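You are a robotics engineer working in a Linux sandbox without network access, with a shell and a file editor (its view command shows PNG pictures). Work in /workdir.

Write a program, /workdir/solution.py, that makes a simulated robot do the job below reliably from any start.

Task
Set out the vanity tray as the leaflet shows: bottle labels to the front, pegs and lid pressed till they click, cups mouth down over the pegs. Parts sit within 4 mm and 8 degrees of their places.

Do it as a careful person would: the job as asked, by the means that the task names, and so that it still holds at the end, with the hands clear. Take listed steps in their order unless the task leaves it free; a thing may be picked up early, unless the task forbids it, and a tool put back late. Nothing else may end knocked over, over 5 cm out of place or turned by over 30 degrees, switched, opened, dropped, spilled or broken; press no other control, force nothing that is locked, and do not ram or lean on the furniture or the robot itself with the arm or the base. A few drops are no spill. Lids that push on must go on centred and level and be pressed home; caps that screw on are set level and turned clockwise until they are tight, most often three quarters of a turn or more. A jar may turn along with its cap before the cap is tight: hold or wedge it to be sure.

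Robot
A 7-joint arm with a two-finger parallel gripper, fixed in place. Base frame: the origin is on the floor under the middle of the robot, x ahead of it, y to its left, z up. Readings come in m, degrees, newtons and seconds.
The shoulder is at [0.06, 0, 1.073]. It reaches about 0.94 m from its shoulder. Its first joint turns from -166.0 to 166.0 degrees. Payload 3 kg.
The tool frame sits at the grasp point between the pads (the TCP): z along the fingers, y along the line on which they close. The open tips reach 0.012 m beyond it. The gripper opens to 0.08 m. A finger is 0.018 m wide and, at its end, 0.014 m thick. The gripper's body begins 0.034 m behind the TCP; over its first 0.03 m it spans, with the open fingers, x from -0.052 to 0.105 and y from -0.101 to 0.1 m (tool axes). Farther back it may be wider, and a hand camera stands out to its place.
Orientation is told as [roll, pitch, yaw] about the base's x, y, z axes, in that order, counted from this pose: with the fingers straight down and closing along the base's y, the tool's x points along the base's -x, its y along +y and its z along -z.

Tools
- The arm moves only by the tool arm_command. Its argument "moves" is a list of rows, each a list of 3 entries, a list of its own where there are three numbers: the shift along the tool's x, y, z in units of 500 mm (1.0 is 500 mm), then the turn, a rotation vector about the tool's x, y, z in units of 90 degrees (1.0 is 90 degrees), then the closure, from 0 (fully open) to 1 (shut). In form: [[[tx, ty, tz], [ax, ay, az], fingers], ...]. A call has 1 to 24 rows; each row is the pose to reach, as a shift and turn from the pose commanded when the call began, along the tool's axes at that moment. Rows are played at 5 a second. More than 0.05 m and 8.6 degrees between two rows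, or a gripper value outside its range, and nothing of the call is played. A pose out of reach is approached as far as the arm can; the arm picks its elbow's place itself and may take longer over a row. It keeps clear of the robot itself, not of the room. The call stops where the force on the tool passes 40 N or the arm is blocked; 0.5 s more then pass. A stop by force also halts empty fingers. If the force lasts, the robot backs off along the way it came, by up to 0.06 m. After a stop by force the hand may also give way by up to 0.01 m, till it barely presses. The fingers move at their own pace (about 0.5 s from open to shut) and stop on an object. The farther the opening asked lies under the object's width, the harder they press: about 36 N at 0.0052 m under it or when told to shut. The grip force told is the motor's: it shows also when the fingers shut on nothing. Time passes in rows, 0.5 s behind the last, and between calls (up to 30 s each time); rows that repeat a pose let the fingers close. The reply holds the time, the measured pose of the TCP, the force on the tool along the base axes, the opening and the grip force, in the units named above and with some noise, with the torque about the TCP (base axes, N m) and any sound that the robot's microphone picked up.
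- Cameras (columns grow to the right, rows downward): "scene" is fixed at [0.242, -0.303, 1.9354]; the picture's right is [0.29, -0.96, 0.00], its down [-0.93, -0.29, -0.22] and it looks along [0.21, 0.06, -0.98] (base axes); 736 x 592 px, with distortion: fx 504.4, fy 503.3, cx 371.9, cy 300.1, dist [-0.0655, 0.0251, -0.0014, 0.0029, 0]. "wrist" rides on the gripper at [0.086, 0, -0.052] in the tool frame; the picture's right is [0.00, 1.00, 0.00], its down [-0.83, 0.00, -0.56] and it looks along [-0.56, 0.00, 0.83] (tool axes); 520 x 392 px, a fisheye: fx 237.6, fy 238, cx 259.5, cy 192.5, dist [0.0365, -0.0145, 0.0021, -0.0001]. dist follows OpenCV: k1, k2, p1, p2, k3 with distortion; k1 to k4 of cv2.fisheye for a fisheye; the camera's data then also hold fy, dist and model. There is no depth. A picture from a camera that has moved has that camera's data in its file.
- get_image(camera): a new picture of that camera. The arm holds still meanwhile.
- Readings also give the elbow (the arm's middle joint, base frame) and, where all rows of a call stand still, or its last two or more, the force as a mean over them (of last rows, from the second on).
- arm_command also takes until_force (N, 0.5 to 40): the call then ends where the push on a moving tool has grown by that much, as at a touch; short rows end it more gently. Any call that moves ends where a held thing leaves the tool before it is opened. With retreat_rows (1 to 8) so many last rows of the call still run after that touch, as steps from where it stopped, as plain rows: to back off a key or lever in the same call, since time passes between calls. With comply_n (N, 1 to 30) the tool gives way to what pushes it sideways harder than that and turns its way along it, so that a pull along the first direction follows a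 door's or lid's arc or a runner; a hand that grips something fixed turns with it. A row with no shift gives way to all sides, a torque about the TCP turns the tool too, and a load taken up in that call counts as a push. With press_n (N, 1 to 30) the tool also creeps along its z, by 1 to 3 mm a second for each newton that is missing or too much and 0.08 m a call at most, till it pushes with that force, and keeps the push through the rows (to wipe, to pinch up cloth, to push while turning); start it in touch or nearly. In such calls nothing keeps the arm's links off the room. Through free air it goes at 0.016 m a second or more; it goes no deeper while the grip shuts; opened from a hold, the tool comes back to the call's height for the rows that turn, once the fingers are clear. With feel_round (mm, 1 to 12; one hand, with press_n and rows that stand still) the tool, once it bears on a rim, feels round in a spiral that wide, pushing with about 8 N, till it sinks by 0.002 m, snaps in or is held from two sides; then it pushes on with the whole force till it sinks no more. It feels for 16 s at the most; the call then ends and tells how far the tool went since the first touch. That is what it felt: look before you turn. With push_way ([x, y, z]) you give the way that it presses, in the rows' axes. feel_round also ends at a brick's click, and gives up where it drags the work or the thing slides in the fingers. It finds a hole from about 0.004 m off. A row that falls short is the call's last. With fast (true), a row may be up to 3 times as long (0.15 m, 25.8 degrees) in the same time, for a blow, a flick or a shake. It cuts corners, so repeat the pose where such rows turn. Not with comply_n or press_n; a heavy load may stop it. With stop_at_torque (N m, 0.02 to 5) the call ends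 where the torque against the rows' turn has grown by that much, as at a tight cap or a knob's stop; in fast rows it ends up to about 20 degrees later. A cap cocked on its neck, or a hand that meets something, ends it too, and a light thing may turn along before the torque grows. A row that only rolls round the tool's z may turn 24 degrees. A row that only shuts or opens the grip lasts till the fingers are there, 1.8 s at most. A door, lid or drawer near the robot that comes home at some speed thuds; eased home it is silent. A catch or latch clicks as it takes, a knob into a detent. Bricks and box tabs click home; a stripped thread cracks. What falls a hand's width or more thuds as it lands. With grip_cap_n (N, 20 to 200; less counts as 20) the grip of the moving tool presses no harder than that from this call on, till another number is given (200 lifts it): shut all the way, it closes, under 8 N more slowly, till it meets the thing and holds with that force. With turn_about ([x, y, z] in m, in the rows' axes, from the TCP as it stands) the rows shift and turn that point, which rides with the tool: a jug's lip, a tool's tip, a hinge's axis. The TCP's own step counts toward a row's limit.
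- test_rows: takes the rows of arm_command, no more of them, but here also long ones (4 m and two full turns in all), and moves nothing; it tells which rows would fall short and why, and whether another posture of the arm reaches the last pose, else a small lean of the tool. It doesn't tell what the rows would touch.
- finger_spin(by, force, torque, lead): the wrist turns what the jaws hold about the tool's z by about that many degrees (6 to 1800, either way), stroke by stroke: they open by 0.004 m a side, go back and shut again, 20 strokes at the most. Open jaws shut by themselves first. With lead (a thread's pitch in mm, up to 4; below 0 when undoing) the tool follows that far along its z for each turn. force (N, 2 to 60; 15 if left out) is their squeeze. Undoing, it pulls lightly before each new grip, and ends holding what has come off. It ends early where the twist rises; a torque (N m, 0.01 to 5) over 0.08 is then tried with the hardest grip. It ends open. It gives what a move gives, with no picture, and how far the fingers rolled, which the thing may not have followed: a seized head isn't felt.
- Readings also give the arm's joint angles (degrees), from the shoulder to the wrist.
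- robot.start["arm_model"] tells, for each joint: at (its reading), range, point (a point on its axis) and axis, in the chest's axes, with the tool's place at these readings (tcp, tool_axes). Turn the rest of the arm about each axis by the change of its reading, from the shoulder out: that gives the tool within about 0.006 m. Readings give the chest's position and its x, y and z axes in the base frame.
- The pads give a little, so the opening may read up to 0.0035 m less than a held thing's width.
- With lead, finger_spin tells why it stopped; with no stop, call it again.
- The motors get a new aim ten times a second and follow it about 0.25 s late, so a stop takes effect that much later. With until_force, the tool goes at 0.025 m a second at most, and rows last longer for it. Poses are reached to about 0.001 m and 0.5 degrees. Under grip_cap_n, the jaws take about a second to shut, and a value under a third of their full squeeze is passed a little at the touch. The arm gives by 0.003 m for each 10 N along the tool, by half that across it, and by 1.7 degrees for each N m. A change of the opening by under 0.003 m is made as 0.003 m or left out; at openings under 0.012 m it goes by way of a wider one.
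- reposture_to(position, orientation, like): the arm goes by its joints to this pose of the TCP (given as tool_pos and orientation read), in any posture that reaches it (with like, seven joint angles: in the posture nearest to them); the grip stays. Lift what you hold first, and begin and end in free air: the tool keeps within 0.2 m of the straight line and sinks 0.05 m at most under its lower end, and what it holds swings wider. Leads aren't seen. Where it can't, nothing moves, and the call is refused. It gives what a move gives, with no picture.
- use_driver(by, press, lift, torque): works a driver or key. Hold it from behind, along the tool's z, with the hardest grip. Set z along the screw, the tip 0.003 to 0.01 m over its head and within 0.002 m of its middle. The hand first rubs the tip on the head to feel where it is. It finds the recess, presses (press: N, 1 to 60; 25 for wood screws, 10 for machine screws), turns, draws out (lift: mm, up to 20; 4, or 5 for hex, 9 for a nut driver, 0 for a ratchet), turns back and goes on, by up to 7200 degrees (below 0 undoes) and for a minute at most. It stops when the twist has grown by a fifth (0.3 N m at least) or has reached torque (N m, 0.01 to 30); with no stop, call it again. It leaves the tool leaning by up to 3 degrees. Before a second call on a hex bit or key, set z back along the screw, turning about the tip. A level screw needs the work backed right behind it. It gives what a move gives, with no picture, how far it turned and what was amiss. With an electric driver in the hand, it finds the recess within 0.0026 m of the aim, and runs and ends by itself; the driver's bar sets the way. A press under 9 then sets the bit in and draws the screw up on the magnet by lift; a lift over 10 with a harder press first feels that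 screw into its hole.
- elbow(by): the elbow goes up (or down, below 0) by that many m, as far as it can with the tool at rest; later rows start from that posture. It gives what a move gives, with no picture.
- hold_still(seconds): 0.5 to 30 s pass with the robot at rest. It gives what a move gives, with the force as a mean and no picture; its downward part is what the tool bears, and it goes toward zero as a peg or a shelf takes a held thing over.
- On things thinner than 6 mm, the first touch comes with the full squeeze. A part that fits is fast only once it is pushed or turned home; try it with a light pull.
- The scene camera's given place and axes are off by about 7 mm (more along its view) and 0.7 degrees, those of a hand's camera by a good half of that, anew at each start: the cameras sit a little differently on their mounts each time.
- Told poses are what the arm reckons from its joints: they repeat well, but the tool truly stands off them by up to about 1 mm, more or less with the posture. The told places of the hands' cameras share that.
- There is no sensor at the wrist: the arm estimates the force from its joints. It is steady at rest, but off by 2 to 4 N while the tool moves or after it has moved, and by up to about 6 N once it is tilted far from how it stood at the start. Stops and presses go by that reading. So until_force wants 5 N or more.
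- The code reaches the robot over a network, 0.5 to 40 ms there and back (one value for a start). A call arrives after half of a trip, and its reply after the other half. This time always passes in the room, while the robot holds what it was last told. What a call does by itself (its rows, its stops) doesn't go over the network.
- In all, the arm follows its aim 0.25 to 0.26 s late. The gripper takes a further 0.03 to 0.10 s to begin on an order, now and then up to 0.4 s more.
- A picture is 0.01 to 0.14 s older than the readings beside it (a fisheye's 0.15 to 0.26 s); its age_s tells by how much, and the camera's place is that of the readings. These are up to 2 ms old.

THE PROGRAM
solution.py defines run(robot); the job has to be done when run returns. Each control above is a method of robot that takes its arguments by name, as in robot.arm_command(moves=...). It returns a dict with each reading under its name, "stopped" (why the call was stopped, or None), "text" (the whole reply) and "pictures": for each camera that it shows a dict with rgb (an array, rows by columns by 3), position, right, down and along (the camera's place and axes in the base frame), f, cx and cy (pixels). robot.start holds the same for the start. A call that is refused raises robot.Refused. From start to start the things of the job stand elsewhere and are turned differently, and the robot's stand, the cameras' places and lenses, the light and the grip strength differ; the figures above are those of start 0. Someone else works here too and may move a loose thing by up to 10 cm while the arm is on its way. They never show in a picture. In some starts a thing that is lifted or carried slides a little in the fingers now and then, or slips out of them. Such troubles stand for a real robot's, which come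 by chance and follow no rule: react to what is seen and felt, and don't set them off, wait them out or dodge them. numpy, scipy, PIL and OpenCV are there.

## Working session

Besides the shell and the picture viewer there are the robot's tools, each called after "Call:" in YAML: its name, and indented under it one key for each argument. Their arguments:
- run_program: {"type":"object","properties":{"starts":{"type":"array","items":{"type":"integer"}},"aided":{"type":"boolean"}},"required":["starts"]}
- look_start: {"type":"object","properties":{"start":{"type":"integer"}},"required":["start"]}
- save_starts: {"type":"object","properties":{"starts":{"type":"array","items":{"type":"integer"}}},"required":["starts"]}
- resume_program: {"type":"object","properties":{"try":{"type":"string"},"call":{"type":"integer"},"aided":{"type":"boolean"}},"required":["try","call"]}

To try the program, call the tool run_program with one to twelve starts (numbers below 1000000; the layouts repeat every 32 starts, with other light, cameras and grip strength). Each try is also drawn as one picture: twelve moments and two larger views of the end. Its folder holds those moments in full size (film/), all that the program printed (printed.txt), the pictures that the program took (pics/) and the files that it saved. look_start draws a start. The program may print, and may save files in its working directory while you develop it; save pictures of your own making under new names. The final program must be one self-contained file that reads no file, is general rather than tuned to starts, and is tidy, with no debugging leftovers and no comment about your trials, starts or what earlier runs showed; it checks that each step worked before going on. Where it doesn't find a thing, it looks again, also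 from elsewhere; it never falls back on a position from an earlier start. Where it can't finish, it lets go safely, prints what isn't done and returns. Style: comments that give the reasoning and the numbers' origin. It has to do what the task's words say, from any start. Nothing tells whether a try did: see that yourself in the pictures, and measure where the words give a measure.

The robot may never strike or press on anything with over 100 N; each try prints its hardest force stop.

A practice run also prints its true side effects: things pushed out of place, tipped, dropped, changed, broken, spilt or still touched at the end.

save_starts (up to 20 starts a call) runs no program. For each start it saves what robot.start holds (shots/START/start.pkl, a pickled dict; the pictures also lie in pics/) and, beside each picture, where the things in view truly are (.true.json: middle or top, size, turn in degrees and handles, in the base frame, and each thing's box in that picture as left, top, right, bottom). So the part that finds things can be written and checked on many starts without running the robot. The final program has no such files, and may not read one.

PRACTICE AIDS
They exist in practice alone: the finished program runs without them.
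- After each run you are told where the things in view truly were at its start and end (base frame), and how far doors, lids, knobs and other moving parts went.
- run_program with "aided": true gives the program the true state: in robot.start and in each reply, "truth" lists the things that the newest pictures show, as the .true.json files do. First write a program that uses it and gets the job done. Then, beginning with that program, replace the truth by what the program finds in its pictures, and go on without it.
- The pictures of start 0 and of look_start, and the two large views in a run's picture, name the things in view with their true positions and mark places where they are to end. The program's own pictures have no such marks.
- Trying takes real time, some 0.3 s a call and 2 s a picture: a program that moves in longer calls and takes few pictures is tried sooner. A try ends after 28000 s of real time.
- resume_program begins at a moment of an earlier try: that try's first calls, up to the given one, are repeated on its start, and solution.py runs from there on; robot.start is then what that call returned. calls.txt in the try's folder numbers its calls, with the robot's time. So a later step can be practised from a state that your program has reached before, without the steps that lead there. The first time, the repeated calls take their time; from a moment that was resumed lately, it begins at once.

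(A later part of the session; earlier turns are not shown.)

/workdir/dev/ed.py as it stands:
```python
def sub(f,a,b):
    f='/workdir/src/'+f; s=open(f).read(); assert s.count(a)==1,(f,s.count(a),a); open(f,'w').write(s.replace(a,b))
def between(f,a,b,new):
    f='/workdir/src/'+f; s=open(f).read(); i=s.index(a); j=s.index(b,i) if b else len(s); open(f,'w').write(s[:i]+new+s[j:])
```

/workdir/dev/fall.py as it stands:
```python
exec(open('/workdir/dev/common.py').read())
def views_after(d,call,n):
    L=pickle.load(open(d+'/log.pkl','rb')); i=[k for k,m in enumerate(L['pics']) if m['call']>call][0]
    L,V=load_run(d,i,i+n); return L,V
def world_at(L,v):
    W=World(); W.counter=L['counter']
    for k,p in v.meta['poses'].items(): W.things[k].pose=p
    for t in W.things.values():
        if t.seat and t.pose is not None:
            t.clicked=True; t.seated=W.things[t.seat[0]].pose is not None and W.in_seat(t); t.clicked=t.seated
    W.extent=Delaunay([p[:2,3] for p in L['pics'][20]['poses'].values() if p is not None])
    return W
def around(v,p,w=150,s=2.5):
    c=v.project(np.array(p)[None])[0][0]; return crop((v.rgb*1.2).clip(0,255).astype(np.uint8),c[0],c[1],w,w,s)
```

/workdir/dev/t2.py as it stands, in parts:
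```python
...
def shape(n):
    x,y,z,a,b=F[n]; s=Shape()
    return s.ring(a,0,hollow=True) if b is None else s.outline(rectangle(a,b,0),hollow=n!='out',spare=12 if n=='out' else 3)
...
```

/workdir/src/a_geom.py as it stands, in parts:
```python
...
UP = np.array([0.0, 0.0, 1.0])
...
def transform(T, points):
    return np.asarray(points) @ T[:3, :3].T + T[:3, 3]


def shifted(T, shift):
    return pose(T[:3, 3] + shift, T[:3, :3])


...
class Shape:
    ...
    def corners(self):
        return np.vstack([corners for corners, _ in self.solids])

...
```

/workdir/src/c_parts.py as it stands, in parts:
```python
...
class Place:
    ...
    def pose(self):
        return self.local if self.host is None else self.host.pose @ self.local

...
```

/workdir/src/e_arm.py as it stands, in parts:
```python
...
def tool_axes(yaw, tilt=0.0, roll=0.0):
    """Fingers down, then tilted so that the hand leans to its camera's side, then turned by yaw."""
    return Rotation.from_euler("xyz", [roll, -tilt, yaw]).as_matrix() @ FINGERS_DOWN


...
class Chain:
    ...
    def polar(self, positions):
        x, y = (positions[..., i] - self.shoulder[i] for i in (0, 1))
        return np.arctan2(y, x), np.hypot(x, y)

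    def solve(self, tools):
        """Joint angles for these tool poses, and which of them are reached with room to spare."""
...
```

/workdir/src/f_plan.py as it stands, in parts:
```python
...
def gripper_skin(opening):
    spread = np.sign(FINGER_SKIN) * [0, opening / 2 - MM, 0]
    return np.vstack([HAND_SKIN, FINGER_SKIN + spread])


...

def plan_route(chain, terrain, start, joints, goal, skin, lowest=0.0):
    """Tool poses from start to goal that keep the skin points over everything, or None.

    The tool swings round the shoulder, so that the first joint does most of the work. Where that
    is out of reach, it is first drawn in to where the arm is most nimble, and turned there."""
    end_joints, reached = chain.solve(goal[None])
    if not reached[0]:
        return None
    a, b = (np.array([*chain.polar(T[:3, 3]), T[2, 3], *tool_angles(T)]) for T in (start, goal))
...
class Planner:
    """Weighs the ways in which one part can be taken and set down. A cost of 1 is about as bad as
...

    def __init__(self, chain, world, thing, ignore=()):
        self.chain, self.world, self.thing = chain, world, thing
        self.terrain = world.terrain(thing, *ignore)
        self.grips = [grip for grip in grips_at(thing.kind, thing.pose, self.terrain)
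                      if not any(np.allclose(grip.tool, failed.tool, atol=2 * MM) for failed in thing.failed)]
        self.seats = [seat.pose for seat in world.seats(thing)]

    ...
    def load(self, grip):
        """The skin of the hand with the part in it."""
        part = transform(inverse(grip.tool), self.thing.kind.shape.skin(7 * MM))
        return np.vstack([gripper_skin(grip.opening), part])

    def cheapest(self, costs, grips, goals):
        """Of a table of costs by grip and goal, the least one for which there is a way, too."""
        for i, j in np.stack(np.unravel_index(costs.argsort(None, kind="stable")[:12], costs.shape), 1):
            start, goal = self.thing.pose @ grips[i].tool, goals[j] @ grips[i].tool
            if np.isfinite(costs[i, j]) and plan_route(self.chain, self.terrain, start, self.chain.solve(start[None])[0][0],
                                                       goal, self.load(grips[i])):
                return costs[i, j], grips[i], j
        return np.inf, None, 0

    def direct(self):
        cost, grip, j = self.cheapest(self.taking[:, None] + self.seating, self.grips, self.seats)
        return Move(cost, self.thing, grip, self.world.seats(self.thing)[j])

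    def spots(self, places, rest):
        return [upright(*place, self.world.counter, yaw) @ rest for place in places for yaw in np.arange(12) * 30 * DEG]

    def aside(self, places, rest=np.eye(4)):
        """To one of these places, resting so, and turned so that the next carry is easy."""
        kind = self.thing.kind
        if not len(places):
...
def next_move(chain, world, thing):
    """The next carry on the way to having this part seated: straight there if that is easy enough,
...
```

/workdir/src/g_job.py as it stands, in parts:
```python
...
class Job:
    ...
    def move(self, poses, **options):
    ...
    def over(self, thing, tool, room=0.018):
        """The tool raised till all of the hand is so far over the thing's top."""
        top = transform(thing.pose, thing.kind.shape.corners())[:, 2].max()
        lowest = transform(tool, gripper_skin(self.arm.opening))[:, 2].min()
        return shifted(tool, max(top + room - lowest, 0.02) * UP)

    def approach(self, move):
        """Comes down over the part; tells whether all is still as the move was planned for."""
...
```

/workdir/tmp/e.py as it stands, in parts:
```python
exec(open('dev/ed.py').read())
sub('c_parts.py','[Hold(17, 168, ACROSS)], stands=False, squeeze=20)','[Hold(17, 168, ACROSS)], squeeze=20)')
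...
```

```bash
cd /workdir && sed -n 1,290p src/g_job.py
```

```text
# ----------------------------------------------------------------------------------------------
# The job
# ----------------------------------------------------------------------------------------------

@dataclass
class Load:
    """The part in the fingers."""
    thing: Thing
    grip: Grip
    pose: np.ndarray    # in the tool frame
    width: float        # the opening that was read once it was gripped
    origin: Place
    taken_at: np.ndarray

    def skin(self):
        return transform(self.pose, self.thing.kind.shape.skin(7 * MM))

    def as_seen(self, step):
        """Its pose in the tool frame after a shift and a turn, and wider between the pads by a share."""
        squash = (self.width / MM + 1) / self.grip.hold.width if self.thing.kind.dent else 1
        return stepped(step) @ np.diag([1, squash + step[6], 1, 1]) @ self.pose

    def fit(self, views, others, reaches, start=(0, 0, 0), slack=1.0):
        """Fits it to pictures: (support, pose). It starts so far (mm) along the pads and down
        between them, and turned by so many degrees."""
        kind = self.thing.kind
        along, sink, turn = start
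        start = np.array([*(along * MM * np.eye(3)[0] - sink * MM * views[0].tool[2, :3]), 0, turn * DEG, 0, 0])
        # The pads give a little. What is held by one end droops, and what came out of a holder may
        # have leant in it. Rounded edges make it look narrower, which must not pass for distance.
        sigma = [0.8 * MM * slack, 0.4 * MM, 0.6 * MM * slack, (1 if self.grip.hold.x else 0.3) * DEG,
                 (0.8 if self.thing.home else 0.4) * DEG * slack, 0.3 * DEG,
                 (2 if kind.dent else 0.5) * MM / np.ptp(transform(self.pose, kind.shape.corners())[:, 1])]
        fit = fit_edges(kind.shape, lambda step: [(view, view.camera, view.tool @ self.as_seen(start + step))
                                                  for view in views], sigma, reaches, others)
        return fit.support, stepped(start + fit.step) @ self.pose

    def fit_slid(self, views, others, alongs=(0,), sinks=(0,), turns=(0,), slack=3):
        """The best fit among these ways in which it can have slid between the pads."""
        return max((self.fit(views, others, (4, 3, 2, 2), start, slack) for start in product(alongs, sinks, turns)),
                   key=lambda fit: fit[0])


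SINKS = range(0, 24, 4)     # mm; a part that has slid farther is no longer between the pads


class Job:
    def __init__(self, robot):
        self.arm = Arm(robot)
        self.world = World()
        self.load = None
        self.astray = []        # things that are not where they were thought to be
        self.cleared = []       # things that only seemed so, for the way the hand looked at them

    # Getting about ---------------------------------------------------------------------------

    def check_load(self, look=False):
        """Raises trouble if the fingers have lost their load."""
        arm, load = self.arm, self.load
        if load is None:
            return
        if load.thing.kind.dent:    # so light a grip hardly shows in the readings
            there = not (look or arm.alarmed) or load.fit_slid([arm.look()], self.world.obstacles(), sinks=SINKS)[0] > 0.35
        else:
            there = arm.width > 0.6 * load.width and arm.state["gripper_force"] > 5
        if not there:
            # It has fallen to the counter, or on to what stands there, somewhere under the hand.
            T = arm.tool @ load.pose
            self.world.put(load.thing, upright(*T[:2, 3], self.world.counter, yaw_of(T)))
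            self.load = self.world.carried = None
            load.thing.label = 0
            self.astray.append(load.thing)
            raise Trouble(f"the {load.thing.name} slipped out of the fingers")

    def move(self, poses, **options):
        arm = self.arm
        for _ in range(3):
            arrived = arm.follow(poses, **options)
            self.check_load()
            if arrived:
                return
            if arm.state["stopped"] and not arm.alarmed:
                break
            poses = poses[np.argmin([gap(arm.tool, T)[0] for T in poses]):]
        raise Trouble(f"the arm did not get there ({arm.state['stopped'] or 'out of reach'})")

    def route(self, goal):
        """A way to the goal. A load is carried low, so as not to fall far. The empty hand goes high
        if it can, over things that someone may have moved meanwhile."""
        arm, terrain = self.arm, self.world.terrain()
        skin = gripper_skin(max(arm.width, arm.opening))
        if self.load:
            return plan_route(arm.chain, terrain, arm.tool, arm.joints, goal, np.vstack([skin, self.load.skin()]))
        return (plan_route(arm.chain, terrain, arm.tool, arm.joints, goal, skin, goal[2, 3])
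                or plan_route(arm.chain, terrain, arm.tool, arm.joints, goal, skin))

    def travel(self, goal):
        route = self.route(goal)
        if route is None:
            raise Trouble("there is no way to get there")
        self.move(route)

    def fly(self, position, yaw, tilt):
        """Takes a picture from high over everything; yaw counts from the bearing."""
        arm = self.arm
        bearing, radius = arm.chain.polar(np.array(position))
        for radius in np.clip(radius, 0.40, 0.74) + np.array([0, -0.05, 0.05, -0.1, 0.1, -0.16]):
            place = arm.chain.shoulder[:2] + radius * np.array([np.cos(bearing), np.sin(bearing)])
            route = self.route(pose([*place, position[2]], tool_axes(bearing + yaw * DEG, tilt * DEG)))
            if route:
                arm.follow(route)
                arm.tidy_posture()
                break
        return arm.look()

    def lower(self, goal, marks=(), force=6):
        """Goes straight down to the goal till it touches; tells how far it stopped short.

        A stop takes effect a quarter of a second late, so it crawls near the marks: the heights
        over the goal at which a touch is to be expected."""
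        arm, marks = self.arm, list(marks)
        for _ in range(5):
            before, heights = arm.tool, [max(arm.aimed[2, 3] - goal[2, 3], MM)]
            while heights[-1] > 0:
                near = any(-3 * MM < heights[-1] - mark < 6 * MM for mark in marks)
                heights.append(max(heights[-1] - (1.2 if near else 4) * MM, 0))
            arrived = arm.follow([shifted(goal, height * UP) for height in heights[1:]], until_force=force)
            self.check_load()
            # The force reading jumps by some newtons as the arm sets off, so a stop is a touch
            # only if a second try gets no farther.
            if arrived or before[2, 3] - arm.tool[2, 3] < 0.8 * MM:
                break
            marks.append(arm.tool[2, 3] - goal[2, 3])
        return arm.tool[2, 3] - goal[2, 3]

    # Surveying -------------------------------------------------------------------------------

    def find_tray(self):
        self.arm.follow([self.arm.raised(1.12 - self.arm.tool[2, 3])])
        tray = self.world.tray
        for bearing in np.radians([20, -20, 55, -55, 0]):
            out = np.array([np.cos(bearing), np.sin(bearing)])
            view = self.fly((*(self.arm.chain.shoulder[:2] + 0.52 * out), 1.14), 0, -10)
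            search = Search([view], upright(*0.5 * out, COUNTER, bearing), (1.0, 1.2), 5 * MM)
            for T in search.candidates(tray, 3):
                T, fit = fit_pose(TRAY.shape, T, [view], [0.01, 0.01, 0.01, 0.01, 0.01, 0.05], (5, 3, 2))
                if fit.support > 0.6 and fit.count > 250:
                    tray.pose = upright(*T[:2, 3], COUNTER, yaw_of(T))
                    return view
        raise Trouble("the tray is nowhere to be seen")

    def calibrate(self, views, doubt):
        """Finds how the hand camera really sits, and the tray, from pictures taken all round it.
        The camera is turned about the pads, and shifted by about doubt at most."""
        def placing(step):
            mount = pose(PAD_TIPS) @ stepped(step) @ pose(-PAD_TIPS) @ self.arm.mount
            return [(view, view.tool @ mount, nudged(start, step[6:])) for view in views]

        start = self.world.tray.pose
        sigma = [doubt] * 3 + [0.5 * DEG] * 3 + [0.01, 0.01, 2 * MM, 0, 0, 2 * DEG]     # the tray lies flat
        fit = fit_edges(TRAY.shape, placing, sigma, (12, 9, 6, 4, 3, 2, 2))
        for view, camera, tray in placing(fit.step):
            view.camera = camera
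        self.arm.mount = inverse(view.tool) @ camera
        self.world.tray.pose, self.world.counter = tray, tray[2, 3]
        note("calibrated", round(fit.support, 3), 1000 * (place_by_pads(views) - self.arm.mount[:3, 3]))

    def sweep(self, turn=0, height=0.34):
        """Pictures of the counter all round the tray."""
        stations = [(0.44, 0, 175, -22), (0.22, 0.02, 175, -22), (-0.2, 0.1, 175, -22), (-0.42, 0.08, 175, -22),
                    (-0.44, -0.12, 0, -15), (-0.22, -0.16, 0, -15), (0.2, -0.16, 0, -15), (0.44, -0.14, 0, -15)]
        return [self.fly(transform(self.world.tray.pose, (x, y, height)), yaw + turn, tilt)
                for x, y, yaw, tilt in stations]

    def survey(self):
        world = self.world
        views = [self.find_tray()]
        over = transform(world.tray.pose, (0, -0.04, 0.29))
        views += [self.fly(over, yaw, tilt) for yaw, tilt in ((-85, 0), (0, 18), (0, -25), (90, 0), (175, 0))]
        self.calibrate(views, 5 * MM)
        # From afar a shift of the camera looks much like a turn; the pads, close by, tell them apart.
        self.arm.mount[:3, 3] = place_by_pads(views)
        self.calibrate(views, 0)
        views += self.sweep()
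        world.take_stock(views)
        if len(world.standing()) < len(world.things):
            world.take_stock(views + self.sweep(turn=-80, height=0.31))
        world.extent = Delaunay([thing.pose[:2, 3] for thing in world.standing()])

    def seek(self, thing):
        """Looks for a thing that is not where it was: near there from several sides, then all over."""
        world, views = self.world, []
        for yaw in (0, 180, 90, -90) if thing.pose is not None else ():
            views.append(self.fly((*thing.pose[:2, 3], world.counter + 0.29), yaw, -22))
            if len(views) > 1 and world.relocate(thing, views):
                return True
        last, thing.pose, thing.label, thing.host = thing.pose, None, 0, None
        world.take_stock(views + self.sweep(turn=-40, height=0.31), fallen=True)
        if thing.pose is None:
            thing.pose = last   # whatever is there now stays an obstacle
            return False
        return True

    # Taking ----------------------------------------------------------------------------------

    def over(self, thing, tool, room=0.018):
        """The tool raised till all of the hand is so far over the thing's top."""
        top = transform(thing.pose, thing.kind.shape.corners())[:, 2].max()
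        lowest = transform(tool, gripper_skin(self.arm.opening))[:, 2].min()
        return shifted(tool, max(top + room - lowest, 0.02) * UP)

    def approach(self, move):
        """Comes down over the part; tells whether all is still as the move was planned for."""
        thing, world, arm, planned = move.thing, self.world, self.arm, move.thing.pose
        arm.opening = move.grip.opening
        hover = self.over(thing, planned @ move.grip.tool)
        high = shifted(hover, max(world.counter + 0.24 - hover[2, 3], 0.03) * UP)
        views = []
        if self.route(high):
            self.travel(high)
            arm.raise_elbow()
            views.append(arm.look())
            loose = [other for other in world.standing(*self.cleared) if not other.host]
            self.astray += world.missing(loose, views[0])
            if self.astray:
                return False
        self.travel(hover)
        views.append(arm.look())
        # It may have been moved since the first picture.
        latest = world.refine(thing, thing.pose, views[-1:])[1]
        note(f"  latest {latest:.2f}")
        if latest < FOUND and not thing.host and thing not in self.cleared:
            self.astray.append(thing)
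            return False
        doubt = 3 * MM
        if thing.kind is SIGN and thing.host:   # edge on it shows little; its slot tells more
            T, rating = world.refine(thing.host, thing.host.pose, views)
            note(f"  holder {rating:.2f}", 1000 * (T[:3, 3] - thing.host.pose[:3, 3]))
            if rating > FOUND:
                world.put(thing.host, T)
                doubt = 0.2 * MM
        T, rating = world.refine(thing, thing.pose, views, doubt)
        note(f"  hover {rating:.2f}", 1000 * (T[:3, 3] - planned[:3, 3]), round(wrap(yaw_of(T) - yaw_of(planned)) / DEG, 1))
        if len(thing.kind.alike) > 1:
            turned = [T @ upright(0, 0, 0, turn * DEG) for turn in thing.kind.alike]
            counts = [sum(view.confirms(thing.kind.shape, each, world.obstacles(thing)) for view in views)
                      for each in turned]
            note(f"  alike {counts[0]:.0f} {max(counts):.0f} {np.median(counts):.0f}", thing.kind.alike[np.argmax(counts)])
            if max(counts) > counts[0] + 8:
                T, rating = world.refine(thing, turned[np.argmax(counts)], views)
        if rating < FOUND:
            self.astray.append(thing)
            return False
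        world.put(thing, T)
        world.read_marks(thing, views)
        distance, angle = gap(planned, thing.pose)
        return distance < 4 * MM and angle < 9 * DEG

    def take(self, move):
        thing, arm, grip, kind = move.thing, self.arm, move.grip, move.thing.kind
        tool = thing.pose @ grip.tool
        self.move([shifted(tool, (arm.tool[2, 3] - tool[2, 3]) * UP)])
        if self.lower(tool, force=8) > 3 * MM:
            raise Trouble("the hand met something on its way down")
        if kind.dent:
            # The fingers overshoot on a soft wall and come back; the wall takes a second to follow.
            for _ in range(2):
                arm.set_opening((grip.hold.width - kind.dent) * MM)
                arm.rest(1)
        else:
            arm.set_opening(0, grip_cap_n=kind.squeeze)
            # The pads give, and so the opening reads up to 3.5 mm under the width.
            if not max(grip.hold.width - 5, 1) < arm.width / MM < grip.hold.width + 3:
                raise Trouble(f"the fingers did not close on the {thing.name}")
        origin = Place(thing.pose) if thing.host is None else Place(inverse(thing.host.pose) @ thing.pose, thing.host, 0.03)
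        # The pads have centred and squared it. Along them it is off by what the hand was off.
        miss = inverse(arm.tool) @ tool
        held = stepped([miss[0, 3], 0, miss[2, 3], 0, miss[0, 2], 0]) @ inverse(grip.tool)
        self.load = load = Load(thing, grip, held, arm.width, origin, arm.tool)
        self.world.carried, thing.host, thing.seated = thing, None, False
        thing.clicked = False
        # A wide search would take one face of the thin sign for the other.
        before = load.pose
        views, others = [arm.look()], self.world.obstacles()
        support, held = load.fit(views, others, (2, 2, 2) if kind is SIGN else (4, 3, 2, 2))
        rival, other = load.fit_slid(views, others, alongs=(-2.5, 2.5), slack=1)
        load.pose = other if rival > support + 0.15 and kind is not SIGN else held
        note(f"  closed w{arm.width * 1000:.1f} f{arm.state['gripper_force']} s{support:.2f} r{rival:.2f}", 1000 * (load.pose - before)[:3, 3])
```

```bash
cd /workdir && sed -n 291,560p src/g_job.py; cat src/z_run.py; cat dev/hook.py dev/build.sh
```

```text
    # Setting down ----------------------------------------------------------------------------

    def aim(self, place):
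        """The tool's pose that has the part at the place."""
        return place.pose @ inverse(self.load.pose)

    def clear_of(self, tool, room):
        """The tool raised till the part that it holds is so far over all that is under it."""
        headroom = self.world.terrain().headroom(transform(tool, self.load.skin()), 2)
        return shifted(tool, (room - headroom) * UP)

    def feel_foot(self, place):
        """Finds by touch how far the part has slid, by setting it on the rim beside its place."""
        arm, load = self.arm, self.load
        on_rim = shifted(self.aim(place), place.depth * UP)
        # Off to the side of a pad, the push can't turn it between the pads.
        sides = np.sign([-load.pose[1, 3]]) if load.grip.hold.x else (1, -1)
        tools = np.array([shifted(on_rim, side * off * MM * unit(on_rim[:3, 1] * [1, 1, 0]))
                          for off in (7, 4) for side in sides])
        margins = self.world.terrain().margin(carried(tools, gripper_skin(arm.width)))
        beside = tools[np.minimum(margins, 4).argmax()]
        self.move([shifted(beside, (arm.tool[2, 3] - beside[2, 3]) * UP)])
        sunk = self.lower(shifted(beside, -0.012 * UP), marks=np.arange(0, 0.04, 0.006)) - 0.012
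        note("  felt", round(1000 * sunk, 1), _n())
        self.move([arm.raised(0.008)])
        if abs(sunk) > 2.5 * MM:
            load.pose = inverse(arm.tool) @ shifted(arm.tool @ load.pose, -sunk * UP)

    def gauge(self, place, views, landed, feel):
        """Finds how the part sits in the fingers now, and how a bottle's label faces in them."""
        load, others = self.load, self.world.obstacles()
        kind, before = load.thing.kind, load.pose
        support, held = load.fit(views, others, (3, 2, 2))
        rival, slid = load.fit_slid(views, others, sinks=SINKS)
        note(f"  gauge {support:.2f}", 1000 * (held - before)[:3, 3], f"slid {rival:.2f}", 1000 * (slid - before)[:3, 3], _n())
        if rival < 0.35:
            self.check_load(look=True)
        # Rims behind the part can pass for its own edges, so it takes a touch to prove a slide.
        sinks = np.linalg.norm(slid[:3, 3] - held[:3, 3]) > 3 * MM and rival > support + 0.15
        if place.snug(kind) and (feel or sinks):
            self.feel_foot(place)
            support, held = load.fit(views, others, (3, 2, 2))
        # A landing on a rim pushes one side of its foot up, which can turn it between the pads.
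        if landed or support < 0.45:
            rival, turned = load.fit_slid(views, others, sinks=(0,) if support > 0.45 else SINKS,
                                          turns=(0, -3, 3, -7, 7, -12, 12), slack=2)
            note(f"  refit {support:.2f} turned {rival:.2f}", 1000 * (turned - load.pose)[:3, 3], round(gap(turned, load.pose)[1] / DEG))
            held = turned if rival > support + (0.1 if landed else 0.25) else held
        load.pose = held
        if kind is BOTTLE and not lying(load.origin.pose):
            turn = label_turn(load.thing, [(view, view.tool @ held) for view in views], others)
            note("  label", turn and round(turn / DEG))
            if turn is not None:
                load.pose, load.thing.label = held @ upright(0, 0, 0, turn), 1e3 * np.abs(wrap(ROUND_ABOUT))
            elif place.host:
                load.thing.label = 0
                raise Trouble("its label is not where it seemed to be")

    def line_up(self, place, landed, feel):
        """Looks at the part and its place from two heights over it, and corrects for both."""
        arm, world, load, views = self.arm, self.world, self.load, []
        for room in (0.04, 0.02):
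            self.move([self.clear_of(self.aim(place), room)], stride=0.02)
            views.append(arm.look())
        if load.thing.kind is not SIGN:
            self.gauge(place, views, landed, feel)
        elif place.host:    # edge on, it hardly shows against the tray
            self.feel_foot(place)
        if place.host:
            for view in views:
                view.own.append((load.thing.kind.shape, view.tool @ load.pose))
            world.realign(place.host, views)
        if world.terrain().headroom(transform(self.aim(place), gripper_skin(load.grip.opening)), 0) < -2 * MM:
            raise Trouble("held as it is now, it leaves the hand no room")

    def insert(self, place, offset):
        """Lowers the part at its place, off by so much; tells how high it stuck, or 0 if it is in."""
        arm, load = self.arm, self.load
        home = shifted(self.aim(place), offset)
        start = shifted(home, (place.depth + 6 * MM) * UP)
        self.move([shifted(start, max(arm.tool[2, 3] - start[2, 3], 0) * UP)], stride=0.012)
        arm.clicked = False
        height = self.lower(shifted(home, -3 * MM * UP), marks=(place.depth + 3 * MM, 3 * MM)) - 3 * MM
        # If the floor does not come, the part has been pushed up in the fingers. But a cup is held
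        # too lightly for the floor to be felt.
        if height < -2.4 * MM and not load.thing.kind.dent:
            height = self.lower(shifted(home, -0.013 * UP), marks=(0.004, 0.01)) - 0.013
        note("  lowered", 1000 * offset[:2], 1000 * (arm.tool - home)[:3, 3], "of", place.depth * 1000, arm.state["ft_force"], _n())
        if not (load.thing.clicks and place.host and place.host.name == load.thing.seat[0]):
            return height if height > (3 * MM if place.snug(load.thing.kind) else 0.022) else 0
        if not arm.clicked:
            # The arm gives by some millimetres for each 10 N, so it is sent well past the seat.
            arm.follow([arm.raised(-0.022)], stride=1.1 * MM, until_force=22)
            note("  pushed", arm.clicked, 1000 * (arm.tool - home)[:3, 3], arm.state["ft_force"])
        if not arm.clicked:
            arm.feel_round(force=25, spiral=5)
            note("  pressed", arm.clicked, 1000 * (arm.tool - home)[:3, 3], arm.state["ft_force"], arm.state["stopped"])
        return 0 if arm.clicked else max(height, place.depth)

    def prop(self):
        """Leans the sign on the back wall of its slot; tells its pose there.

        Upright on its thin foot it tips at the least jolt, by the 10 degrees that the slot allows."""
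        arm, load = self.arm, self.load
        rim = pose((0, 0, load.thing.depth * MM))
        leaning = arm.tool @ load.pose @ rim @ stepped([0, 1.8 * MM, 0, -2 * DEG, 0, 0]) @ inverse(rim)
        tool = leaning @ inverse(load.pose)
        self.move([arm.raised(2 * MM), shifted(tool, 2 * MM * UP)], stride=2 * MM)
        self.lower(shifted(tool, -2 * MM * UP), marks=(2 * MM,))
        return leaning

    def release(self, T):
        """Lets go of the part, which is now at T, and lifts the hand off it."""
        load, arm = self.load, self.arm
        self.world.put(load.thing, T)
        self.load = self.world.carried = None
        arm.set_opening(load.grip.opening)
        self.move([self.over(load.thing, arm.aimed)], stride=0.012)

    def set_down(self, place):
        thing, arm = self.load.thing, self.arm
        self.travel(self.clear_of(self.aim(place), 0.04))
        arm.raise_elbow()
        # The pockets leave about 1 mm of play. If the part lands on a rim twice, try all round,
        # first along the pads, where the pictures tell least.
        ring = circle(1, 0, sides=8)[[0, 4, 2, 6, 1, 5, 3, 7]] @ rotation(tool_angles(arm.tool)[0] * UP).T
        offsets = np.vstack([np.zeros((2, 3)), -1.4 * ring, -2.6 * ring]) * MM
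        height = 0
        for count, offset in enumerate(offsets if place.snug(thing.kind) else offsets[:1]):
            # If it was not the rim that stopped it, it has slid in the fingers.
            slid = count > 0 and abs(height - place.depth) > 3 * MM
            if slid or count in (0, 1, 4, 10):
                self.line_up(place, landed=count > 0 or lying(self.load.origin.pose), feel=slid)
            height = self.insert(place, offset)
            if not height:
                break
            over_rim = self.aim(place)[2, 3] + place.depth + 6 * MM
            self.move([arm.raised(max(over_rim - arm.tool[2, 3], 6 * MM))], stride=0.012)
        else:
            raise Trouble(f"the {thing.name} does not go in")
        thing.host, thing.clicked = place.host, arm.clicked
        self.release(self.prop() if thing.kind is SIGN and place.host else place.pose)
        self.confirm(thing, place)

    def confirm(self, thing, place):
        """Looks whether the part has stayed as it was set; if it seems not, from other sides too."""
        world, views = self.world, [self.arm.look()]
        for yaw in (90, -90, None):
            T, rating = world.refine(thing, thing.pose, views, 1.5 * MM)
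            askew, rival = world.best(thing, caught(thing.kind, place), views, 1.5 * MM)
            note(f"  after {rating:.2f} rival {rival:.2f}", 1000 * (T[:3, 3] - place.pose[:3, 3]), round(gap(T, place.pose)[1] / DEG, 1))
            if rating > max(rival + 0.06, FOUND) or yaw is None:
                break
            views.append(self.fly(place.pose[:3, 3] + 0.25 * UP, yaw, -22))
        if thing.kind is BOTTLE and place.host:
            turn = label_turn(thing, [(views[0], T)], world.obstacles(thing))
            note("  label after", turn and round(turn / DEG))
            if turn and abs(turn) > 9 * DEG:    # from up here it is read to within 6 degrees
                T = T @ upright(0, 0, 0, turn)
        world.put(thing, T if rating >= rival else askew)
        thing.seated = max(rating, rival) > GONE and world.in_seat(thing)
        if max(rating, rival) <= GONE:
            self.astray.append(thing)

    def recover(self):
        """After trouble: sets down what is still in the fingers, and lifts the hand clear."""
        arm = self.arm
        if self.load:
            load = self.load
            # Back where it was; on the counter, so turned that the hand is as it was when it took it.
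            back = load.taken_at @ load.pose
            back = back if lying(back) else upright(*load.origin.pose[:3, 3], yaw_of(back))
            try:
                self.set_down(load.origin if load.origin.host else Place(back))
            except Trouble as trouble:
                print(f"While putting the {load.thing.name} back: {trouble}.")
        if self.load:
            self.lower(arm.raised(self.world.counter - (arm.tool @ self.load.pose)[2, 3]))
            self.astray.append(self.load.thing)
            self.release(arm.tool @ self.load.pose)
        arm.set_opening(min(max(arm.opening, arm.width + 8 * MM), FULL_OPENING))
        arm.follow([arm.raised(max(self.world.counter + 0.22 - arm.tool[2, 3], 0))], stride=0.02)

    # The whole -------------------------------------------------------------------------------

    def round_up(self):
        """Finds the things that have gone astray, holders first, since their contents go with them.
        Tells which of them were not found."""
        astray, self.astray, lost = self.astray, [], []
        for thing in self.world.things.values():
            if thing in astray or any(other.host is thing and not other.seated for other in astray):
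                before = thing.pose
                if not self.seek(thing):
                    lost.append(thing)
                if before is not None and gap(before, thing.pose)[0] < 4 * MM:
                    self.cleared.append(thing)
                thing.seated = bool(thing.seat) and thing not in lost and self.world.in_seat(thing)
        return lost

    def see_to(self, thing):
        """Gets one part into its seat."""
        troubles = 0
        for _ in range(16):
            move = NO_MOVE
            try:
                if thing.pose is None:
                    self.astray.append(thing)
                if thing in self.round_up():
                    print(f"The {thing.name} is nowhere to be seen.")
                    note("TROUBLE lost", thing.name)
                    return
                if thing.seated:
                    return
                move = next_move(self.arm.chain, self.world, thing)
                if np.isinf(move.cost):
                    print(f"There is no way to take the {thing.name} and set it in.")
                    note("TROUBLE no way", thing.name)
                    return
                note(move.thing.name, "seat" if move.place.host else "ASIDE", "cost %.1f" % move.cost, "w", move.grip.hold.width, (tool_angles(move.grip.tool)[:2] / DEG).round(), "call", _n())
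                if self.approach(move):
                    self.take(move)
                    self.set_down(move.place)
            except Trouble as trouble:
                print(f"{thing.name}: {trouble}.")
                note("TROUBLE", trouble, _n())
                self.recover()
                if move.grip:
                    move.thing.failed += (move.grip,)
                troubles += 1
                if troubles == 5:
                    return

    def inspect(self):
        """Looks the tray over; what does not show in its seat any more is sought."""
        world = self.world
        for x in (-0.13, 0.13):
            view = self.fly(transform(world.tray.pose, (x, -0.03, 0.27)), 0, -5)
            self.astray += world.missing([thing for thing in world.standing() if thing.seated], view)
        self.round_up()

    def work(self):
        """Goes through the leaflet, and once more for whatever is left; tells what is not done."""
        self.survey()
        things = self.world.things
        parts = [thing for thing in things.values() if thing.seat]
        for _ in range(2):
            for part in parts:
                needed = things[part.covers or part.seat[0]]
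                if not part.seated and (needed.seated or needed is self.world.tray):
                    part.failed = ()
                    self.see_to(part)
            self.inspect()
            if all(part.seated for part in parts):
                break
        print("Not done:", [part.name for part in parts if not part.seated])


def run(robot):
    Job(robot).work()


# ---- development logging (never in the final file)
import pickle as _pickle, traceback as _tb, base64 as _b64
_LOG = {"pics": [], "calls": [], "states": {}}
_STATE = None
_ONLY = []
_DROP = []
_DROPPING = []
#STATE
_TN={'caddy':'amenity caddy','dispenser':'hand wash dispenser','yellow carton':'shower cap carton','pink carton':'cotton bud carton','teal kit':'teal dental kit','orange kit':'orange dental kit','soap':'lavender soap','shampoo':'shampoo miniature','shower gel':'shower gel miniature','body lotion':'body lotion miniature','left cup':'rinse cup','right cup':'rinse cup','dish':'china soap dish','conditioner':'conditioner miniature','jar':'cotton pad jar','comb':'comb carton','sign':'welcome sign','left peg':'cup peg','right peg':'cup peg','lid':'wooden jar lid'}
_BASE = _STATE["call"] if _STATE else 0
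def _n(): return _BASE + len(_LOG["calls"])
class _Spy:
    def __init__(s, r): s.r = r; s.start = _STATE["start"] if _STATE else r.start; s.Refused = r.Refused
    def __getattr__(s, n):
        def call(**kw):
            if len(_LOG["calls"]) > 1300 + 900 * bool(_DROPS) or sum(x.startswith("TROUBLE") for x in _NOTES) > 7 + 2 * _DROPS: raise SystemError("dev guard")
            dropping = n == "arm_command" and _DROPPING and _DROPPING.pop()
            if dropping:
                rows = kw["moves"]; k = min(int(np.random.default_rng(_n()).integers(4, 17)), len(rows) - 5)
                wide = max(1 - (_JOB[0].arm.width + 0.012) / 0.08, 0)
                kw = dict(moves=rows[:k] + [[r[0], r[1], wide] for r in (rows[k], rows[k + 1], rows[k + 2], rows[k + 2])] + [rows[k + 2]] * 4)
            out = getattr(s.r, n)(**kw)
            if dropping: out["stopped"] = "DROPPED in row %d: the held thing left the tool" % k; note("   at", out["tool_pos"])
            j = _JOB[0]
            if n == "get_image":
                _LOG["pics"].append(dict(width=j.arm.width, tool=j.arm.tool, truth=out.get("truth"), call=_n() + 1, camera=kw["camera"],
                    poses={k: t.pose for k, t in j.world.things.items()}, holding=j.load and j.load.thing.name, held=j.load and j.load.pose))
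            _LOG["calls"].append((n, kw, {k: v for k, v in out.items() if k not in ("pictures", "truth")}))
            if out.get("heard"): note("   HEARD", out["heard"], "call", _n())
            if out.get("stopped") and "as much as was asked" not in out["stopped"] and "bears again" not in out["stopped"]: note("   STOPPED", out["stopped"][:70], "call", _n())
            return out
        return call
_JOB = []
_init = Job.__init__
def _init2(self, robot):
    _JOB.append(self); _init(self, robot)
    if _STATE:
        self.arm.state, self.arm.opening, self.arm.mount = _STATE["arm"]
        self.world.counter = _STATE["counter"]; self.world.extent = Delaunay(_STATE["extent"])
        for k, (p, host, seated, label) in _STATE["things"].items():
            t = self.world.things[k]; t.pose, t.host, t.seated, t.label = p, host and self.world.things[host], seated, label
        self.survey = lambda: None
Job.__init__ = _init2
_see = Job.see_to
def _see2(self, thing):
    if not thing.seated:
        w, a = self.world, self.arm
        st = {k: v for k, v in a.robot.start.items() if k not in ("pictures", "truth")}
        st["pictures"] = {"wrist": {k: v for k, v in a.robot.start["pictures"]["wrist"].items() if k != "rgb"}}
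        _LOG["states"].setdefault(thing.name, dict(call=_n(), start=st, arm=({k: v for k, v in a.state.items() if k not in ("pictures", "truth")}, a.opening, a.mount),
            counter=w.counter, extent=w.extent.points, things={k: (t.pose, t.host and t.host.name, t.seated, t.label) for k, t in w.things.items()}))
    if _ONLY and thing.name not in _ONLY: return
    _see(self, thing)
Job.see_to = _see2
_DROPS = len(_DROP)
_follow, _travel = Arm.follow, Job.travel
def _travel2(self, goal):
    if self.load and self.load.thing.name in _DROP:
        _DROP.remove(self.load.thing.name); _DROPPING.append(True)
    _travel(self, goal)
Job.travel = _travel2
_relocate = World.relocate
def _relocate2(self, thing, views):
    found = _relocate(self, thing, views)
    mid = transform(thing.pose, thing.kind.shape.corners().mean(0) * [0, 0, 0] + thing.kind.shape.corners()[:, 2].max() / 2 * UP)
    for t in _LOG["pics"][-1]["truth"] or []:
        if t["name"] == _TN.get(thing.name) and "centre" in t: note("   TRUTH", thing.name, t["centre"], "tilt", t["tilt"], "yaw", t["yaw"], t["foot_top_z"], "err", 1000 * (mid - t["centre"]) if found else None, "lean", round(lean_of(thing.pose) / DEG))
    return found
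World.relocate = _relocate2
_run = run
def run(robot):
    np.set_printoptions(precision=1, suppress=True, linewidth=200)
    try:
        _run(_Spy(robot))
    except Exception:
        print(_tb.format_exc()); raise
    finally:
        j = _JOB[0]
        _LOG.update(base=_BASE, mount=j.arm.mount, tray=j.world.tray.pose, counter=j.world.counter, start={k: v for k, v in j.arm.robot.start.items() if k != "pictures"},
                    end={k: (t.pose, t.seated) for k, t in j.world.things.items()})
        _pickle.dump(_LOG, open("log.pkl", "wb"))

_NOTES = []
def note(*w):
    _NOTES.append(" ".join(str(x) for x in w)); open("notes.txt", "w").write("\n".join(_NOTES) + "\n")
#!/bin/bash
cd /workdir; cat src/[a-z]_*.py > solution.py
if [ "$1" != final ]; then cat dev/hook.py >> solution.py; fi
python3 -c "import ast;ast.parse(open('solution.py').read())"
```

```bash
cd /workdir && cat dev/t14.py dev/t36.py dev/t39.py dev/brief.py dev/dropnotes.sh; ls runs | tail -8; grep -n "Planner(\|next_move(" src/*.py
```

```text
exec(open('/workdir/dev/common.py').read())
def world_of(n):
    poses,counter,start=pickle.load(open(f'tmp/world{n}.pkl','rb'))
    W=World(); W.counter=counter; ch=Chain(start)
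    tr=truth_of(pickle.load(open(SURVEYS[n]+'/log.pkl','rb')))
    for k,T in poses.items():
        th=W.things[k]; th.pose=T
        if th.kind is BOTTLE: th.pose=T@upright(0,0,0,-truth_err(th,tr)[1]*DEG)
    W.extent=Delaunay([t.pose[:2,3] for t in W.things.values()])
    return W,ch
def plan_all(W,ch,until=None):
    out=[]
    for th in W.things.values():
        if not th.seat: continue
        if th.name==until: break
        for k in range(5):
            m=next_move(ch,W,th)
            if m.grip is None: out.append('%s NONE'%th.name); th.pose=W.seats(th)[0].pose; break
            if m.place.host is None:
                out.append('[%s: %s aside %.1f t%.0f]'%(th.name,m.thing.name,m.cost,tool_angles(m.grip.tool)[1]/DEG)); m.thing.pose=m.place.pose; continue
            if m.cost>6.6 or k: out.append('%s %.1f t%.0f'%(th.name,m.cost,tool_angles(m.grip.tool)[1]/DEG))
            th.pose=m.place.pose; break
        th.seated=True
    return out
if __name__=='__main__' and len(sys.argv)>1:
  for n in map(int,sys.argv[1:]):
    t0=time.time(); W,ch=world_of(n); out=plan_all(W,ch)
    print(n,'%.0fs'%(time.time()-t0),'r=%.2f'%ch.polar(W.tray.pose[:3,3])[1],'; '.join(out).replace('aside','a'))
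import sys; args=sys.argv[1:]; sys.argv=sys.argv[:1]
exec(open('/workdir/dev/t14.py').read())
rng=np.random.default_rng(int(args[0]))
names=args[1:] or ['left peg','left cup','jar','lid','yellow carton','orange kit','comb','teal kit','dispenser','shampoo','body lotion','sign']
for name in names:
  for rep in range(3):
    n=int(rng.integers(12)); W,ch=world_of(n); th=W.things[name]
    for o in W.things.values():
        if o is th: break
        if o.seat: o.pose=W.seats(o)[0].pose; o.seated=True
    a,b=th.pose[:2,3],W.seats(th)[0].pose[:2,3]; ter=W.terrain(th)
    for _ in range(500):
        p=a+rng.uniform(0,1)*(b-a)+rng.normal(0,0.03,2); lie=th.kind.lies[0]
        T=upright(*p,W.counter,rng.uniform(0,6.28))@th.kind.resting(*lie)
        sk=transform(T,th.kind.shape.skin(7*MM)); h=ter.height[ter.cells(sk)]-W.counter
        if h.max()<0.001: break
        if h.max()<0.022 and np.median(h)>0.009: T=shifted(T,h.max()*UP); break
    th.pose=T; out=[]; t0=time.time()
    for k in range(6):
        m=next_move(ch,W,th)
        if m.grip is None: out.append('NONE'); break
        t=lambda P:round(tool_angles(P@m.grip.tool)[1]/DEG)
        out.append('%s%s %.1f (%d>%d)'%('' if m.thing is th else m.thing.name+' ','seat' if m.place.host else 'lay' if lying(m.place.pose) else 'stand',m.cost,t(m.thing.pose),t(m.place.pose)))
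        m.thing.pose=m.place.pose
        if m.place.host: break
    print(name,n,'z%.0f'%(1000*(sk[:,2].min()+T[2,3]*0-W.counter+h.max())),'%.0fs'%(time.time()-t0),'; '.join(out),flush=True)
exec(open('/workdir/dev/fall.py').read())
for d,call,name in [('025_start16',297,'yellow carton'),('025_start17',257,'yellow carton')]:
    L,V=views_after('runs/'+d,call-1,2); W=world_at(L,V[1]); ch=Chain(L['start']); th=W.things[name]
    m=next_move(ch,W,th); tool=th.pose@m.grip.tool
    print(m.cost,tool[:3,3],tool_angles(tool)/DEG,ch.polar(tool[:3,3]))
    for h in (0,0.02,0.04,0.06,0.1,0.15,0.2): print(h,[x[0] for x in ch.solve(shifted(tool,h*UP)[None])][0]/DEG,ch.solve(shifted(tool,h*UP)[None])[1],W.terrain().headroom(transform(shifted(tool,h*UP),gripper_skin(m.grip.opening)),24))
# prints only the carries in which something unusual happened
import sys,re
for d in sys.argv[1:]:
    t=open(d+'/notes.txt').read(); print('==',d)
    for b in re.split(r'(?m)^(?=\w[\w ]*? (?:seat|ASIDE) cost)',t)[1:]:
        odd=b.count('lowered')!=1 or re.search('TROUBLE|STOPPED stopped in row \d+: (?!the held thing left)|felt|refit|relocate|pressed|HEARD (?!snap)',b) and not (b.startswith('sign') and b.count('felt')==1 and not re.search('TROUBLE|relocate',b)) or b.count('after')>1
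        if odd: print('\n'.join(l[:130] for l in b.rstrip().split('\n') if not l.startswith('  host') or '-v' in sys.argv))
#!/bin/bash
grep -E "seat cost|ASIDE|TROUBLE|TRUTH|search|relocate|DROPPED|   at |marks|HEARD|found|refit" /workdir/runs/$1/notes.txt | cut -c1-170
023_start33
023_start6
024_start12
024_start13
024_start14
024_start15
025_start16
025_start17
src/f_plan.py:316:def next_move(chain, world, thing):
src/f_plan.py:319:    planner = Planner(chain, world, thing)
src/f_plan.py:333:    limit = Planner(chain, world, thing, loose).ease() + 3
src/f_plan.py:336:        if Planner(chain, world, thing, rest).ease() <= limit:
src/f_plan.py:339:        clearing = Planner(chain, world, other)
src/g_job.py:505:                move = next_move(self.arm.chain, self.world, thing)
```

```bash
cd /workdir && cp -r src bak/src_025b && cat > /tmp/e1.py <<'EOF'
exec(open('dev/ed.py').read())
sub('f_plan.py','''def plan_route(chain, terrain,''','''def over(thing, tool, opening):
    """The tool raised till all of the hand is well over the thing's top."""
    top = transform(thing.pose, thing.kind.shape.corners())[:, 2].max()
    lowest = transform(tool, gripper_skin(opening))[:, 2].min()
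    return shifted(tool, max(top + 0.018 - lowest, 0.02) * UP)


def plan_route(chain, terrain,''')
sub('f_plan.py','''    def __init__(self, chain, world, thing, ignore=()):
        self.chain, self.world, self.thing = chain, world, thing
''','''    def __init__(self, arm, world, thing, ignore=()):
        self.arm, self.chain, self.world, self.thing = arm, arm.chain, world, thing
''')
between('f_plan.py','    def cheapest(self, costs, grips, goals):','    def direct(self):','''    def cheapest(self, costs, grips, goals):
        """Of a table of costs by grip and goal, the least one for which there are ways, too."""
        arm, chain, costs, terrain = self.arm, self.chain, costs.copy(), self.world.terrain()
        for _ in range(20):
            if not np.isfinite(costs).any():
                break
            i, j = np.unravel_index(costs.argmin(), costs.shape)
            grip = grips[i]
            start, goal = self.thing.pose @ grip.tool, goals[j] @ grip.tool
            if not plan_route(chain, terrain, arm.tool, arm.joints, over(self.thing, start, grip.opening),
                              gripper_skin(grip.opening)):
                costs[i] = np.inf
            elif not plan_route(chain, self.terrain, start, chain.solve(start[None])[0][0], goal, self.load(grip)):
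                costs[i, j] = np.inf
            else:
                return costs[i, j], grip, j
        return np.inf, None, 0

''')
import re
s=open('src/f_plan.py').read(); s=s.replace('next_move(chain,','next_move(arm,').replace('Planner(chain,','Planner(arm,'); open('src/f_plan.py','w').write(s)
sub('g_job.py','next_move(self.arm.chain,','next_move(self.arm,')
between('g_job.py','    def over(self, thing, tool, room=0.018):','    def approach(self, move):','')
sub('g_job.py','hover = self.over(thing, planned @ move.grip.tool)','hover = over(thing, planned @ move.grip.tool, arm.opening)')
sub('g_job.py','self.move([self.over(load.thing, arm.aimed)], stride=0.012)','self.move([over(load.thing, arm.aimed, arm.opening)], stride=0.012)')
EOF
python3 /tmp/e1.py && python3 - <<'EOF'
s=open('/workdir/dev/t14.py').read()
s=s.replace("    return W,ch\n","    return W,FakeArm(ch)\n",1).replace("def world_of(n):","""class FakeArm:
    def __init__(s,ch): s.chain=ch; s.go(pose((0.55,0,1.05),tool_axes(0)))
    def go(s,T): s.tool=T; s.joints=s.chain.solve(T[None])[0][0]
    def after(s,m): s.go(over(m.thing,m.place.pose@m.grip.tool,m.grip.opening))
def world_of(n):""").replace("m.thing.pose=m.place.pose; continue","m.thing.pose=m.place.pose; ch.after(m); continue").replace("th.pose=m.place.pose; break","th.pose=m.place.pose; ch.after(m); break").replace("ch.polar(","ch.chain.polar(")
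open('/workdir/dev/t14.py','w').write(s)
s=open('/workdir/dev/t36.py').read().replace("m.thing.pose=m.place.pose\n","m.thing.pose=m.place.pose; ch.after(m)\n"); open('/workdir/dev/t36.py','w').write(s)
EOF
dev/build.sh; grep -n "^SURVEYS" -A3 dev/common.py; ls tmp/world*; (python3 dev/t14.py 0 1 2 3 4 5 > /tmp/a.txt 2>&1 & python3 dev/t14.py 6 7 8 9 10 11 > /tmp/b.txt 2>&1; wait); cat /tmp/a.txt /tmp/b.txt
```

```text
73:SURVEYS={int(d.split('start')[1]):d for d in sorted(glob.glob('/workdir/runs/00[78]_start*'))}
74-TN={'caddy':'amenity caddy','dispenser':'hand wash dispenser','yellow carton':'shower cap carton','pink carton':'cotton bud carton','teal kit':'teal dental kit','orange kit':'orange dental kit','soap':'lavender soap','shampoo':'shampoo miniature','shower gel':'shower gel miniature','body lotion':'body lotion miniature','left cup':'rinse cup','right cup':'rinse cup','dish':'china soap dish','conditioner':'conditioner miniature','jar':'cotton pad jar','comb':'comb carton','sign':'welcome sign','left peg':'cup peg','right peg':'cup peg','lid':'wooden jar lid'}
75-def truth_err(th,tr):
76-    c=transform(th.pose,(th.kind.shape.corners().min(0)+th.kind.shape.corners().max(0))/2)
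tmp/world0.pkl
tmp/world1.pkl
tmp/world10.pkl
tmp/world11.pkl
tmp/world2.pkl
tmp/world3.pkl
tmp/world4.pkl
tmp/world5.pkl
tmp/world6.pkl
tmp/world7.pkl
tmp/world8.pkl
tmp/world9.pkl
0 15s r=0.55 
1 18s r=0.62 [caddy: caddy a 10.1 t-40]; caddy 0.0 t-0
2 63s r=0.64 [right peg: right cup a 0.0 t-0]; right peg 9.8 t-48
3 15s r=0.49 comb 7.1 t-40; [dish: dish a 7.5 t-16]; dish 3.3 t8; [soap: soap a 13.8 t-48]; soap 4.9 t16; body lotion 8.3 t32
4 21s r=0.60 [soap: soap a 4.2 t-24]; soap 1.8 t16
5 19s r=0.60 [soap: soap a 4.0 t-24]; soap 1.8 t16
6 17s r=0.57 conditioner 7.8 t-16
7 53s r=0.69 [caddy: pink carton a 8.0 t-16]; [caddy: teal kit a 8.5 t-0]; [caddy: comb a 26.8 t24]; [caddy: orange kit a 24.0 t-0]; caddy 9.2 t-32; [soap: soap a 5.9 t-24]; soap 1.8 t16
8 19s r=0.54 [caddy: caddy a 7.4 t32]; caddy 0.0 t-0; soap 8.2 t24
9 18s r=0.57 [pink carton: pink carton a 10.7 t32]; pink carton 0.3 t-0; soap 7.5 t8
10 17s r=0.62 [soap: soap a 2.1 t-8]; soap 1.8 t16
11 23s r=0.55 [soap: conditioner a 1.0 t-16]; [soap: soap a 6.4 t-24]; soap 2.0 t16
```

```bash
cd /workdir && (nohup python3 dev/t36.py 1 > /tmp/t36_1.txt 2>&1 &) ; dev/build.sh; tail -3 solution.py; grep -n "^_DROP =\|^_ONLY =" solution.py
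```

```text
_NOTES = []
def note(*w):
    _NOTES.append(" ".join(str(x) for x in w)); open("notes.txt", "w").write("\n".join(_NOTES) + "\n")
2221:_ONLY = []
2222:_DROP = []
```

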